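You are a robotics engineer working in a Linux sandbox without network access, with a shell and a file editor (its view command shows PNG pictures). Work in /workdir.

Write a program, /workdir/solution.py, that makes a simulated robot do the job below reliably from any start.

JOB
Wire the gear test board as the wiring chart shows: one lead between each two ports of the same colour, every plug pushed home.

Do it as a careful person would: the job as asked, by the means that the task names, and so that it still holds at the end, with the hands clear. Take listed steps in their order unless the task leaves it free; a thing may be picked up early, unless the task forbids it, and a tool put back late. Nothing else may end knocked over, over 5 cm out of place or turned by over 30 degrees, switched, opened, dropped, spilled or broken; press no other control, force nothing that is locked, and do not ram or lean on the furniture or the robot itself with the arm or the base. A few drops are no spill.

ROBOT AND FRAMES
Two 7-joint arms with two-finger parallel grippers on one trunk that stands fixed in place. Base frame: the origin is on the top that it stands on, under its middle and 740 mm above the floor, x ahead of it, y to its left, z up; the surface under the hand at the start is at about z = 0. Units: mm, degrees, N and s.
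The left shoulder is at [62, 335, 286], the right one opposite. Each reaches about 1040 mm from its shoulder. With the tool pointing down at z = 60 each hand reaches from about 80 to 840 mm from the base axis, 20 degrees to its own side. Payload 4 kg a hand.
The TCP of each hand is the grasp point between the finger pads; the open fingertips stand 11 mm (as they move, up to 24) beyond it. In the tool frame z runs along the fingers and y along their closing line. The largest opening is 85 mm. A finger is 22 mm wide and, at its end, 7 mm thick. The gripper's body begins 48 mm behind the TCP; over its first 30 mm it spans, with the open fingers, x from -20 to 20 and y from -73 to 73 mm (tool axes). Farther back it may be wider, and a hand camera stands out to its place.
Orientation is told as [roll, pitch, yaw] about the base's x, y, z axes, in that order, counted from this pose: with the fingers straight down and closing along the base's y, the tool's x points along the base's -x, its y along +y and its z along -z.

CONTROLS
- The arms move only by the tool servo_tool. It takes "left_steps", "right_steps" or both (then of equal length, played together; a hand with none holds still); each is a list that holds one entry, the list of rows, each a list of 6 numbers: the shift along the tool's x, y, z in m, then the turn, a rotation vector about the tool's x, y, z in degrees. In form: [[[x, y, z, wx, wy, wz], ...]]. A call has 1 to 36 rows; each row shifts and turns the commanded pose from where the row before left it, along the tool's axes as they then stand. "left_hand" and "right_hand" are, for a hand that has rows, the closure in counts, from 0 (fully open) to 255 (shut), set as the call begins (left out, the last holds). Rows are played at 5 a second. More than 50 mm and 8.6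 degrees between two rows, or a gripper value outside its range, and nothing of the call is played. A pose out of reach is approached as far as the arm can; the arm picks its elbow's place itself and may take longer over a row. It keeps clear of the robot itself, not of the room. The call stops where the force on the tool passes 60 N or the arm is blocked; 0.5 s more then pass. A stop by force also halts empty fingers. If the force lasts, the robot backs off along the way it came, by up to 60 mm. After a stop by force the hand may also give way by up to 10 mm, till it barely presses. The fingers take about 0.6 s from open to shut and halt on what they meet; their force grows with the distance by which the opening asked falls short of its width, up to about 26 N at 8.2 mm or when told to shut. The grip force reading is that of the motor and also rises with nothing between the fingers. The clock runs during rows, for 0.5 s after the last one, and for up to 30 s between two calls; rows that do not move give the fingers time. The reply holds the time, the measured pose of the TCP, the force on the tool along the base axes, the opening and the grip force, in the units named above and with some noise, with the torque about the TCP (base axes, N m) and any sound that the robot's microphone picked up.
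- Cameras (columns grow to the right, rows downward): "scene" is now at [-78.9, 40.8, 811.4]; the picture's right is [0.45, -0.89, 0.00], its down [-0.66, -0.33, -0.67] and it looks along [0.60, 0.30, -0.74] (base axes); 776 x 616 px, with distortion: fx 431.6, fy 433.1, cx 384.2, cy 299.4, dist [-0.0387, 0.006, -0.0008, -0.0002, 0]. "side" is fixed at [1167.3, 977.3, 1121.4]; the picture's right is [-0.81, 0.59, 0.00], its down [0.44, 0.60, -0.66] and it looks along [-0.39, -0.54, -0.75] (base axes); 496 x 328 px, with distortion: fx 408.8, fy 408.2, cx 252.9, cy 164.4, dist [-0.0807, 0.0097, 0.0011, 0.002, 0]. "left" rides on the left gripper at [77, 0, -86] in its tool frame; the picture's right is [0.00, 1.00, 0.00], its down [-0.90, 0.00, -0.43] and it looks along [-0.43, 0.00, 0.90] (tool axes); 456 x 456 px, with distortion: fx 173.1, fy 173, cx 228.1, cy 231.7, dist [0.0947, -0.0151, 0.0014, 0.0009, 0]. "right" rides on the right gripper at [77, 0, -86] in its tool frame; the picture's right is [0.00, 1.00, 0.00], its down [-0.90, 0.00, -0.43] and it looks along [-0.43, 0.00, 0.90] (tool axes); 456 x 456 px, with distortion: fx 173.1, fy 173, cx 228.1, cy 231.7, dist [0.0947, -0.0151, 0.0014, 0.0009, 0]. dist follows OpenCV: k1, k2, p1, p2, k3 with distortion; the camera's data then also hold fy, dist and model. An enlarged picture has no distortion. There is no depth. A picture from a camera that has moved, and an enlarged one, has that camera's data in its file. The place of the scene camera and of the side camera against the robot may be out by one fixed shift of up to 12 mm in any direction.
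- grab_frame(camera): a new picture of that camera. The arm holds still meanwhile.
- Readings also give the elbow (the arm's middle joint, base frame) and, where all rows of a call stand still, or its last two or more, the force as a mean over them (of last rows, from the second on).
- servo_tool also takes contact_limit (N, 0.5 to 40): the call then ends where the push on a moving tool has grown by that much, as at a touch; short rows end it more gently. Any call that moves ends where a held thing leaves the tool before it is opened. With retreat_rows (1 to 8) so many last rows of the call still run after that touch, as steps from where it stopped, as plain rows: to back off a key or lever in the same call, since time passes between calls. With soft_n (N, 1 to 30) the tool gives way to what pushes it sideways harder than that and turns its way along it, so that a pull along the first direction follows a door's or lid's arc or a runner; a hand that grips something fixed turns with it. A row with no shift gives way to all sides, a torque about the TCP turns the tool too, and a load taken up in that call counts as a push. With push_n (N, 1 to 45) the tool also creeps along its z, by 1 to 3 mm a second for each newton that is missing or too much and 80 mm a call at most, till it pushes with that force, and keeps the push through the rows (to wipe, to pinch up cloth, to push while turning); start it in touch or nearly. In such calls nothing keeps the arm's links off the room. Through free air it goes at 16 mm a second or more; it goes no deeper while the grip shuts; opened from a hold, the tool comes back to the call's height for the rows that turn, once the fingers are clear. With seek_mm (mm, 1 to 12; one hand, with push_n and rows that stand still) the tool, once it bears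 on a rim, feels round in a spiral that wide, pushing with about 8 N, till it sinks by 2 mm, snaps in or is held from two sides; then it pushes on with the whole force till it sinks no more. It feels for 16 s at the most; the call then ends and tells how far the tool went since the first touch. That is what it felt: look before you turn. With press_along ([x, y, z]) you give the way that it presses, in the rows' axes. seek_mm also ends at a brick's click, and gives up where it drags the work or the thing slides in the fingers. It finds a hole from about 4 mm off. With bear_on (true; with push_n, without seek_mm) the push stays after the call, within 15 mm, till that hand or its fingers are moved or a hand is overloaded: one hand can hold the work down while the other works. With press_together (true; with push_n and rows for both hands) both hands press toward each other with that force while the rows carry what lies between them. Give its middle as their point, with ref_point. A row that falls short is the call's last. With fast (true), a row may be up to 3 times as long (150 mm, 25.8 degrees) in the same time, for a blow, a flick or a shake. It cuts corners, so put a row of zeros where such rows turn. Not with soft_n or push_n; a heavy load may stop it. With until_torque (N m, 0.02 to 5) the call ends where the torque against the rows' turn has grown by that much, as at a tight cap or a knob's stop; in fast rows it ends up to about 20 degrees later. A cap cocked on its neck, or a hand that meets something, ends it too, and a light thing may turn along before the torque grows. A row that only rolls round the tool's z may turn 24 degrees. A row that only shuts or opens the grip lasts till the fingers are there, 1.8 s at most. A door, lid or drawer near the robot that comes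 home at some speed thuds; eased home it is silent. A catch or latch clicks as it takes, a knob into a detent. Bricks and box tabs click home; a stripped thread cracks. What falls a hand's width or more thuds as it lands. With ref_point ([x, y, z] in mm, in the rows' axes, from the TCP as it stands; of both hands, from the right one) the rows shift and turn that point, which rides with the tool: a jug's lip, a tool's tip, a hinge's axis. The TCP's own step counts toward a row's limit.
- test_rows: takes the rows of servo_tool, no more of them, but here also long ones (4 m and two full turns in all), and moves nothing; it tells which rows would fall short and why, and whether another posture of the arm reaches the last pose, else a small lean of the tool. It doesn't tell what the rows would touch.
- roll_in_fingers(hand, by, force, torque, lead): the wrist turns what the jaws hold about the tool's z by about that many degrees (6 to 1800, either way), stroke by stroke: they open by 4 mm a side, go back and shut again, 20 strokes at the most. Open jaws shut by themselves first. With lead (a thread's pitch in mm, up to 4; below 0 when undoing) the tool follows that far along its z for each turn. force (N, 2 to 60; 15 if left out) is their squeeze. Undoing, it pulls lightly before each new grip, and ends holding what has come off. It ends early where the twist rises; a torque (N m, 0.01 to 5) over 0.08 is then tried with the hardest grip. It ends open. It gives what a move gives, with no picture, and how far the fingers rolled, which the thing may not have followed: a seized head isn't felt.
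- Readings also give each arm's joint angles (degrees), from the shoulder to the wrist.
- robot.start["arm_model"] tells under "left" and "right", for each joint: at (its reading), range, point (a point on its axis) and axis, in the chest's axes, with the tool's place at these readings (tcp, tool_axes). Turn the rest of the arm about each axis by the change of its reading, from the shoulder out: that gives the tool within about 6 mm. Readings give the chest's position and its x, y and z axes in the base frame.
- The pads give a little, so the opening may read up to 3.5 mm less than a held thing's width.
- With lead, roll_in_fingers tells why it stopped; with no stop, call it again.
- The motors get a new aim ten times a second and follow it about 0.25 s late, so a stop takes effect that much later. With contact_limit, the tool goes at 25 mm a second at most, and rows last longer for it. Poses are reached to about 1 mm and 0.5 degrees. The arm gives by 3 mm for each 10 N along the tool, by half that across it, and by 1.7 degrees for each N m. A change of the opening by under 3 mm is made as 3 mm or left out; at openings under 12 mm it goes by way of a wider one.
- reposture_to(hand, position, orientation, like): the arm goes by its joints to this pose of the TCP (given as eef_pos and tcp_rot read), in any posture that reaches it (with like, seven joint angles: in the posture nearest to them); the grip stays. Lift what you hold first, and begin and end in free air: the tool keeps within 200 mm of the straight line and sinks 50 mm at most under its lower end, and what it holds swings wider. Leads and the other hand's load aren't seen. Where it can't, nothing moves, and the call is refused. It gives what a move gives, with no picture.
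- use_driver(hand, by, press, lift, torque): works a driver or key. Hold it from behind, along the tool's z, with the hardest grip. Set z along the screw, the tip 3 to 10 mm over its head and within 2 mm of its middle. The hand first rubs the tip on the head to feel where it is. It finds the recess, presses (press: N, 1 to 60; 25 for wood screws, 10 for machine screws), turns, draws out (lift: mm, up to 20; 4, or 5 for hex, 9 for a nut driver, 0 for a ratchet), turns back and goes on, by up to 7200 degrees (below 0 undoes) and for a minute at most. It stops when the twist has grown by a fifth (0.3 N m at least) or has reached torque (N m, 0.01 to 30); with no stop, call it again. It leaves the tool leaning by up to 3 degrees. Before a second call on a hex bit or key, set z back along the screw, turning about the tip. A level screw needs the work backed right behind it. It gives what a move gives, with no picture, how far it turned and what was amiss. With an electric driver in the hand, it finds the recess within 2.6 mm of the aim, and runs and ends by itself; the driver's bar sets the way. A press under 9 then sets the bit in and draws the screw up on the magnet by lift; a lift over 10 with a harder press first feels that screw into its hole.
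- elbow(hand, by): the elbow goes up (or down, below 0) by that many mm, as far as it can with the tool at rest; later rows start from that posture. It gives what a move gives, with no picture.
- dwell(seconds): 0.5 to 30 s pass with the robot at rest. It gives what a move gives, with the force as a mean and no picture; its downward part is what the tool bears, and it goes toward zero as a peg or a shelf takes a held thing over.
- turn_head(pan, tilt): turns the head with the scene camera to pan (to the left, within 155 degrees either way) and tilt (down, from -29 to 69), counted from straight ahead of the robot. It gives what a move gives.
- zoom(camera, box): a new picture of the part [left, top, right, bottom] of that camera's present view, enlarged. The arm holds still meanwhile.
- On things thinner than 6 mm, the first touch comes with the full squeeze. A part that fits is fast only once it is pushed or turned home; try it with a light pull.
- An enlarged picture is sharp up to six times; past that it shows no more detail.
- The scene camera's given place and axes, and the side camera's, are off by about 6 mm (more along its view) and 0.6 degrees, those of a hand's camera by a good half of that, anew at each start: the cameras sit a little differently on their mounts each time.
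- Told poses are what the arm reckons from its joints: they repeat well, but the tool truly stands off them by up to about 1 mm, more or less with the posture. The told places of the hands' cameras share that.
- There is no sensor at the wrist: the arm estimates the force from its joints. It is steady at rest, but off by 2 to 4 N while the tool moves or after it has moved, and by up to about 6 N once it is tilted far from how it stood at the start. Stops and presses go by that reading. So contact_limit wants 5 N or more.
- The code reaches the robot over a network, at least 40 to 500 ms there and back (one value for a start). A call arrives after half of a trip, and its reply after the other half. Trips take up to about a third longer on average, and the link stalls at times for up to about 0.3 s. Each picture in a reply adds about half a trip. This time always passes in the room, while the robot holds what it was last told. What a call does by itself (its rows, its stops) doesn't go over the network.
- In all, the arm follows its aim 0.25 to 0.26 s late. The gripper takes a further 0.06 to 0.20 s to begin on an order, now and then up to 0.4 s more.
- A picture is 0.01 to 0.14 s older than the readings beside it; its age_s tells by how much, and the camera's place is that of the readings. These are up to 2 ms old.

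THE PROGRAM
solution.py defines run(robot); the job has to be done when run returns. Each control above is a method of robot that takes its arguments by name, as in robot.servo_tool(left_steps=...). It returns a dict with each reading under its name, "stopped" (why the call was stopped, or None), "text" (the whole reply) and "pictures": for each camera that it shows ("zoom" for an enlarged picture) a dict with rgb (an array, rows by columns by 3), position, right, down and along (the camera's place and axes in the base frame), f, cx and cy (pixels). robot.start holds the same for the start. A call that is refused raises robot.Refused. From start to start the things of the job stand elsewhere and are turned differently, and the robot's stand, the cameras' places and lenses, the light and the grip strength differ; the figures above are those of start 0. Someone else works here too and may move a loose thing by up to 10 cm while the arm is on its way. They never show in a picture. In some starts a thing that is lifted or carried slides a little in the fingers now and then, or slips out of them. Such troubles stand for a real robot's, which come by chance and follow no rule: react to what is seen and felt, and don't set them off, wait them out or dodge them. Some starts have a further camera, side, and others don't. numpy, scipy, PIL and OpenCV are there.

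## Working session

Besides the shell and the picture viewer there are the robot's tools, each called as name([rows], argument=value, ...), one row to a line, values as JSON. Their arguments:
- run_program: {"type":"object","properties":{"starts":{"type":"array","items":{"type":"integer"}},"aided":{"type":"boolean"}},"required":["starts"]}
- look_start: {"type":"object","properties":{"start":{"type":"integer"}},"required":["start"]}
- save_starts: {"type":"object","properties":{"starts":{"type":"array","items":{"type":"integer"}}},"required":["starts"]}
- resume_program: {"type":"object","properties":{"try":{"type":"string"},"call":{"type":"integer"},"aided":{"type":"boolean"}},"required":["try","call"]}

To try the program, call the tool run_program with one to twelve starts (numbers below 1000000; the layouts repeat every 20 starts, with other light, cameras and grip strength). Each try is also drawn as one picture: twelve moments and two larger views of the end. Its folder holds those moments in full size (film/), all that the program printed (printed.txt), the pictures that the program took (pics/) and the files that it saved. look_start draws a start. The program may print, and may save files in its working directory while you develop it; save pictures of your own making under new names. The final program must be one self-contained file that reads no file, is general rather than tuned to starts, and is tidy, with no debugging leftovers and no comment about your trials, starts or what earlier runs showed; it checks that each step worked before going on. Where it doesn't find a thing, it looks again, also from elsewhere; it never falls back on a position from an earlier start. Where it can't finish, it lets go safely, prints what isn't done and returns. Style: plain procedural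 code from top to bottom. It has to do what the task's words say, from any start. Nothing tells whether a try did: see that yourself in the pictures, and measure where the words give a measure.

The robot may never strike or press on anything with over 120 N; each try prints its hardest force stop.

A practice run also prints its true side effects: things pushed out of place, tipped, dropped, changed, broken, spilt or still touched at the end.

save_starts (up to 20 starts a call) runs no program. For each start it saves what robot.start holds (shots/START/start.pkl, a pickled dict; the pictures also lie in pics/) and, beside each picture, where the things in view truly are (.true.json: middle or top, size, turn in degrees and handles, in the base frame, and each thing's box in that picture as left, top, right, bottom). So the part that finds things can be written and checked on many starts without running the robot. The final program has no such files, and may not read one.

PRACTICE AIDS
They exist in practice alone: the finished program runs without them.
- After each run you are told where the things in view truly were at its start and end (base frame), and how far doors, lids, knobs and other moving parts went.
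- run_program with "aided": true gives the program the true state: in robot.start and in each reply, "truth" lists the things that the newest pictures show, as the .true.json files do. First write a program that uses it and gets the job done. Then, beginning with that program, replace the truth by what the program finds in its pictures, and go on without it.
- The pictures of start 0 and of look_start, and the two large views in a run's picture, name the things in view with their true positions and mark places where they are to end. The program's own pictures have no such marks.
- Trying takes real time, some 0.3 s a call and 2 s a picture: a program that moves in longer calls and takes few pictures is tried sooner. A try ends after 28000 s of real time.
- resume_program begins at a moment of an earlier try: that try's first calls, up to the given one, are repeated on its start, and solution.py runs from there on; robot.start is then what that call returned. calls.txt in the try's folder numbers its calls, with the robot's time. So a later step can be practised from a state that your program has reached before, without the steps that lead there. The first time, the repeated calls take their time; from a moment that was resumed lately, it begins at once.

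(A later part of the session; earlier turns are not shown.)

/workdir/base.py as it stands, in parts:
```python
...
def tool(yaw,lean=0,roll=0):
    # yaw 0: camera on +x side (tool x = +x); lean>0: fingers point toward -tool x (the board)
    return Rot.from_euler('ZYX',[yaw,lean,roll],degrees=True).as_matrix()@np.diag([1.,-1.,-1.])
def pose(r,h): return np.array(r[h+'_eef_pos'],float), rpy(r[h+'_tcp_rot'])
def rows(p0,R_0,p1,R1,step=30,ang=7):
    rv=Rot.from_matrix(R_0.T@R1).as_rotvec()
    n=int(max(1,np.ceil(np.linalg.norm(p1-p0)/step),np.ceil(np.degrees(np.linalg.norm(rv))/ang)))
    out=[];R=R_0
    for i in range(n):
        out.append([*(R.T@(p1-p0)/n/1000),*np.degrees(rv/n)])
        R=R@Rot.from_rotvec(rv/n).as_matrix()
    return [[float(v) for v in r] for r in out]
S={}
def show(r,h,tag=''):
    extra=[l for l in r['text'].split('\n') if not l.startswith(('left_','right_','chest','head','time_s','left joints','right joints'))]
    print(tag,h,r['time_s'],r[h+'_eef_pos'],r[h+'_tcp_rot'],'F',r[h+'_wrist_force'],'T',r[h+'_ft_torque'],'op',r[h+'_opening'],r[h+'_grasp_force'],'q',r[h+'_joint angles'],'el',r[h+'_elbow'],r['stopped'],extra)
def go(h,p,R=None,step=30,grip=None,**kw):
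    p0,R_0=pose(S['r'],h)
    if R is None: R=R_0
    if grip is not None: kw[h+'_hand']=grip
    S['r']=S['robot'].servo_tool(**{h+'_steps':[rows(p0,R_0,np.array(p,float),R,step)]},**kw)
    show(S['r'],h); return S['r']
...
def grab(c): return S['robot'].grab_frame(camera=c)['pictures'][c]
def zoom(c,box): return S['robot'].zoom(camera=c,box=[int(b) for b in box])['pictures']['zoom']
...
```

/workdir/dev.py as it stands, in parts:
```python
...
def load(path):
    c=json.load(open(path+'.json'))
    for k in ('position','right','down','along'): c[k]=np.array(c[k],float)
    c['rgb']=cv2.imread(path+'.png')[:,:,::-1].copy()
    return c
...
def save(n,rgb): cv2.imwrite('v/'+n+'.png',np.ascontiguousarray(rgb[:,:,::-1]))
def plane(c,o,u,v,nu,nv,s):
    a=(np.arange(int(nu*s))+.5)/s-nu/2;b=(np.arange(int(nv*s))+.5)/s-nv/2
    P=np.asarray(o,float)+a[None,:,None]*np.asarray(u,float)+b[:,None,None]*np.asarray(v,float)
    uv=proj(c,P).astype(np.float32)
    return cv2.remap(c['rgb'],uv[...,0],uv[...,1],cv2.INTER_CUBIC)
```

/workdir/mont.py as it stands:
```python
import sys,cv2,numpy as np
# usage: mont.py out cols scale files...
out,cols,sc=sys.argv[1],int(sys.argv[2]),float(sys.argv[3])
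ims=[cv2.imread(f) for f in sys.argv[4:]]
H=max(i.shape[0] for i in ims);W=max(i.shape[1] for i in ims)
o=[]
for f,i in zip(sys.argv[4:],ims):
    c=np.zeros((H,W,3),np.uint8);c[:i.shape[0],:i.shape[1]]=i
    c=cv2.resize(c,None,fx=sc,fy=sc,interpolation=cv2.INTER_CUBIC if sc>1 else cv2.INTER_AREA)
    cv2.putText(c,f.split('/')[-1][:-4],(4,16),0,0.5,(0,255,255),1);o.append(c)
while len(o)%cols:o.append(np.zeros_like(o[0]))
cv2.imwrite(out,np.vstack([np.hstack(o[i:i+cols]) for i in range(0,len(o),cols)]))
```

View /workdir/v/a.png

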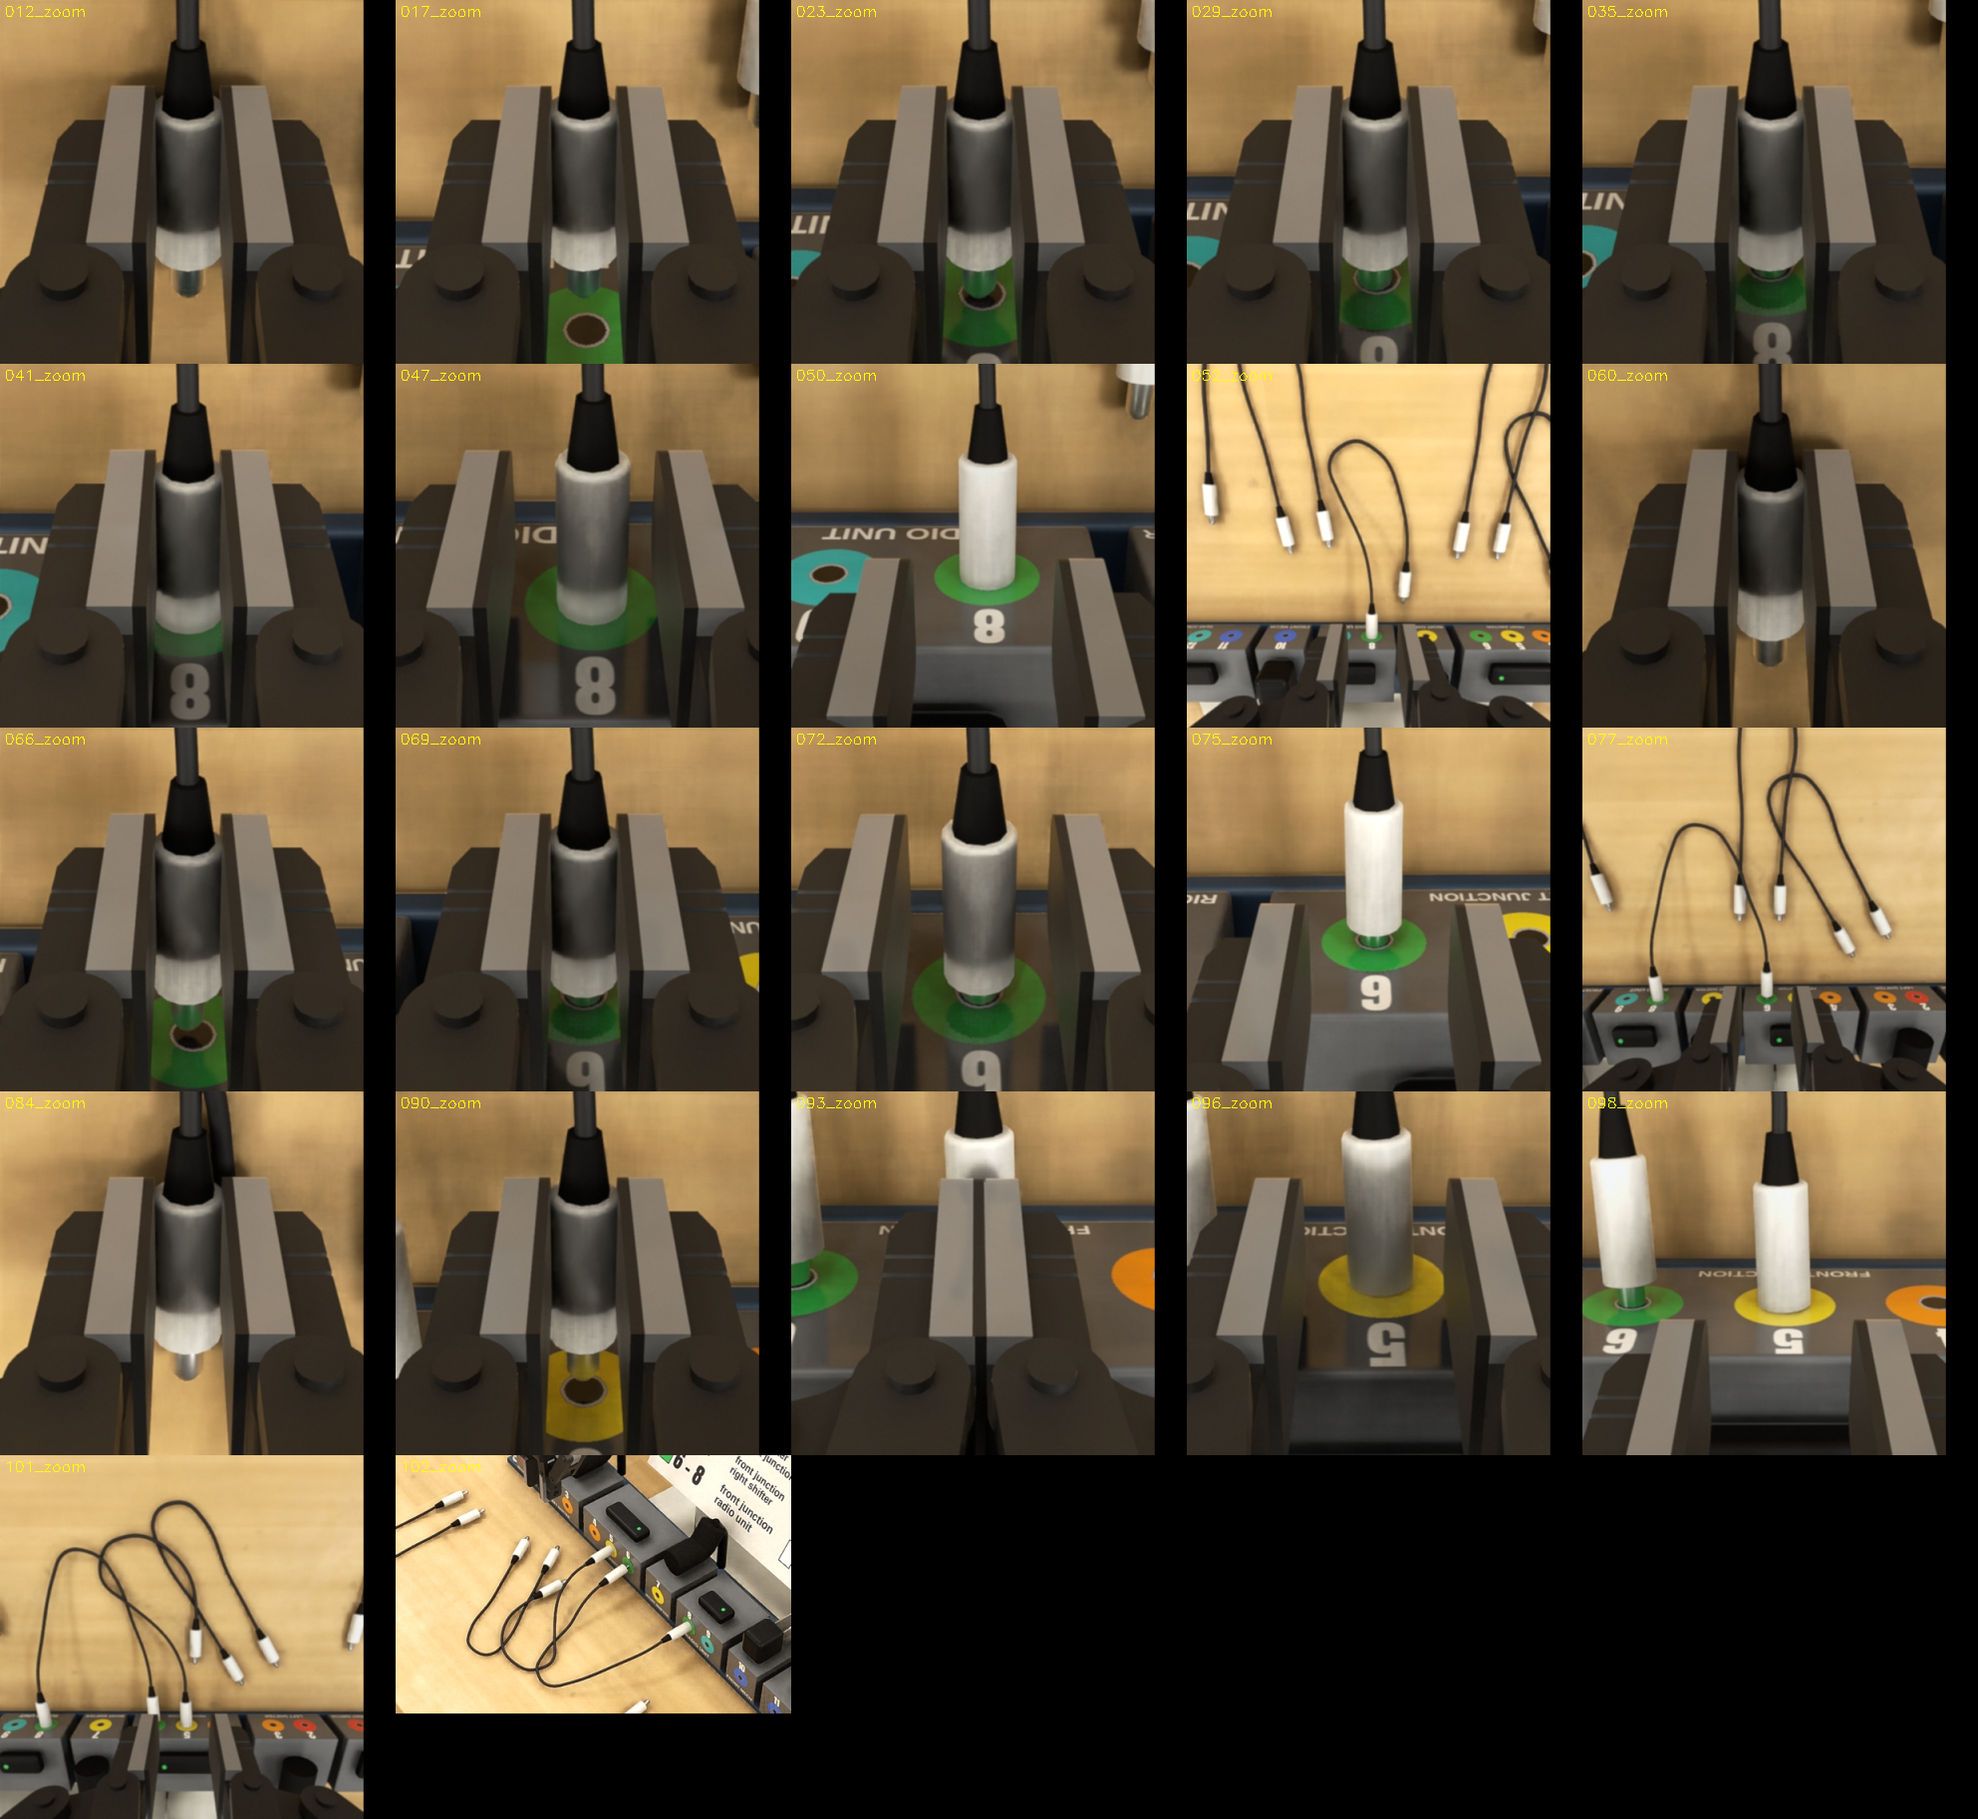

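```bash
cd /workdir
python3 - <<'E'
from dev import *
import re
from scipy.optimize import least_squares
st=pickle.load(open('shots/0/start.pkl','rb'));m=st['arm_model']['left']
def fk(m,q):
    R=np.eye(3);t=np.zeros(3);ax=[];pt=[]
    for a,p,q0,qi in zip(m['axis'],m['point'],m['at'],q):
        a=np.array(a);p=np.array(p);ax.append(R@a);pt.append(R@p+t)
        Q=Rot.from_rotvec(a/np.linalg.norm(a)*np.radians(qi-q0)).as_matrix()
        t=R@(p-Q@p)+t;R=R@Q
    return R@m['tcp']+t+[0,0,285.8],np.array(ax),np.array(pt)+[0,0,285.8]
L=[l for l in open('runs/005_start0/printed.txt')][12:29]
D=[]
for i,l in enumerate(L):
    v=[np.array(eval(x)) for x in re.findall(r'\[[-0-9., ]+\]',l)[:6]]
    D.append((np.array([584-2*i,290.2,49.2]),*v))
print(fk(m,D[0][5])[0],D[0][1],fk(m,D[0][5])[2].round(0),D[0][6])
def res(x):
    r=[]
    for cmd,p,rot,F,T,q,el in D[5:]:
        tcp,ax,pt=fk(m,q);J=np.vstack([np.cross(ax,tcp-pt).T/1000,ax.T])
        F=F-[0.4,1,0]; w=np.r_[F,T-D[2][4]]
        d=J@((J.T@w)/np.array([x[0]]*4+[x[1]]*3))
        r+=list(d[:3]*1000-(p-cmd))+list((np.degrees(d[3:])-[-rot[0],-rot[1]-.1,0])*5)
    return r
s=least_squares(res,[1000,300]);print(s.x,s.fun.reshape(-1,6).round(1))
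print([ (d[3]-[.4,1,0]).round(1).tolist()+(d[4]-D[2][4]).round(2).tolist() for d in D[5::3]])
x=np.array([-.445,2.708,3.586,.413,.016,.065])
def cam(c,x):
    M=np.stack([c['right'],c['down'],c['along']],1); M2=M@Rot.from_rotvec(np.radians(x[3:6])).as_matrix()
    return dict(c,position=c['position']+M@x[:3],right=M2[:,0],down=M2[:,1],along=M2[:,2])
a=plane(cam(load('runs/003_start0/pics/026_zoom'),x),[599,295,5.5],[1,0,0],[0,-1,0],70,24,20)
b=plane(cam(load('runs/005_start0/pics/050_zoom'),x),[563,290,30],[1,0,0],[0,-1,0],70,24,20)
im=np.vstack([a,b])
for k in range(0,1400,100): im[::4,k]=(255,0,0)
for y in list(range(40,960,100)): im[y,::4]=(255,0,0)
save('a',im);print(load('runs/003_start0/pics/026_zoom')['position'],load('runs/005_start0/pics/050_zoom')['position'])
E
```

```text
[583.29288195 290.25496839  49.35409772] [583.4 290.1  49.2] [[ 60. 330. 158.]
 [ 61. 335. 286.]
 [211. 317. 433.]
 [359. 287. 579.]
 [508. 287. 433.]
 [584. 290. 359.]
 [584. 290. 191.]] [358.8 286.1 578. ]
[3753.1949323   236.58537346] [[ 1.3  0.1 -0.  -0.4 -1.2 -0. ]
 [ 1.1  0.  -0.3 -0.  -0.5  0.1]
 [ 0.6  0.3 -0.2 -0.1 -0.3  0. ]
 [ 0.6  0.3 -0.1  0.3  0.   0.1]
 [-0.1  0.5  0.1 -0.   0.2  0.1]
 [ 0.5  0.7  0.4  0.5  0.1  0.1]
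 [-0.3  0.9  0.4  0.1  0.4 -0. ]
 [-0.3  0.5  0.2  0.4  0.5  0.5]
 [-0.6  0.5  0.3  0.3  0.1  0.4]
 [-0.5  0.9  0.4  0.4 -0.6  0.3]
 [-0.2  0.9  0.6  0.4 -1.   0.4]
 [-1.4  0.5  0.5  0.4 -0.4  0.5]]
[[5.0, 0.1, -0.8, -0.01, -0.05, -0.03], [11.6, -1.8, -4.1, 0.06, -0.16, -0.12], [18.8, -1.0, -5.2, 0.11, -0.22, -0.14], [21.6, -1.6, -6.6, -0.03, -0.15, -0.07]]
[676.1 292.4 146.7] [642.7 291.5 176.2]
```

View /workdir/v/a.png

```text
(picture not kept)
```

```bash
cd /workdir; ls . runs
cat base.py > solution.py; cat >> solution.py <<'E'
def both(pl,Rl,pr,Rr):
    a=rows(*pose(S['r'],'left'),np.array(pl,float),Rl,45,8);b=rows(*pose(S['r'],'right'),np.array(pr,float),Rr,45,8)
    n=max(len(a),len(b));a+=[[0.]*6]*(n-len(a));b+=[[0.]*6]*(n-len(b))
    S['r']=S['robot'].servo_tool(left_steps=[a],right_steps=[b]);show(S['r'],'left');show(S['r'],'right')
def run(robot):
    S['r']=robot.start; S['robot']=robot
    l=np.array(S['r']['left_eef_pos']);r=np.array(S['r']['right_eef_pos'])
    both([l[0],l[1],420],tool(180),[r[0],r[1],420],tool(180))
    both([540,335,410],tool(90),[480,-335,410],tool(90))
    both([590,300,330],tool(0),[480,-360,380],tool(0))
    go('left',[640,270,270],tool(0))
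    grab('left')
    for u in (0,152,304):
        zoom('left',[u,95,u+152,247])
    for u in (0,114,228):
        zoom('left',[u,40,u+228,268])
    go('left',[660,270,200],tool(0,-12))
    grab('left')
E
```

```text
.:
base.py
dev.py
mont.py
pics
ringfit.py
runs
shots
solution.py
start0
v

runs:
002_start0
003_start0
004_start0
005_start0
```

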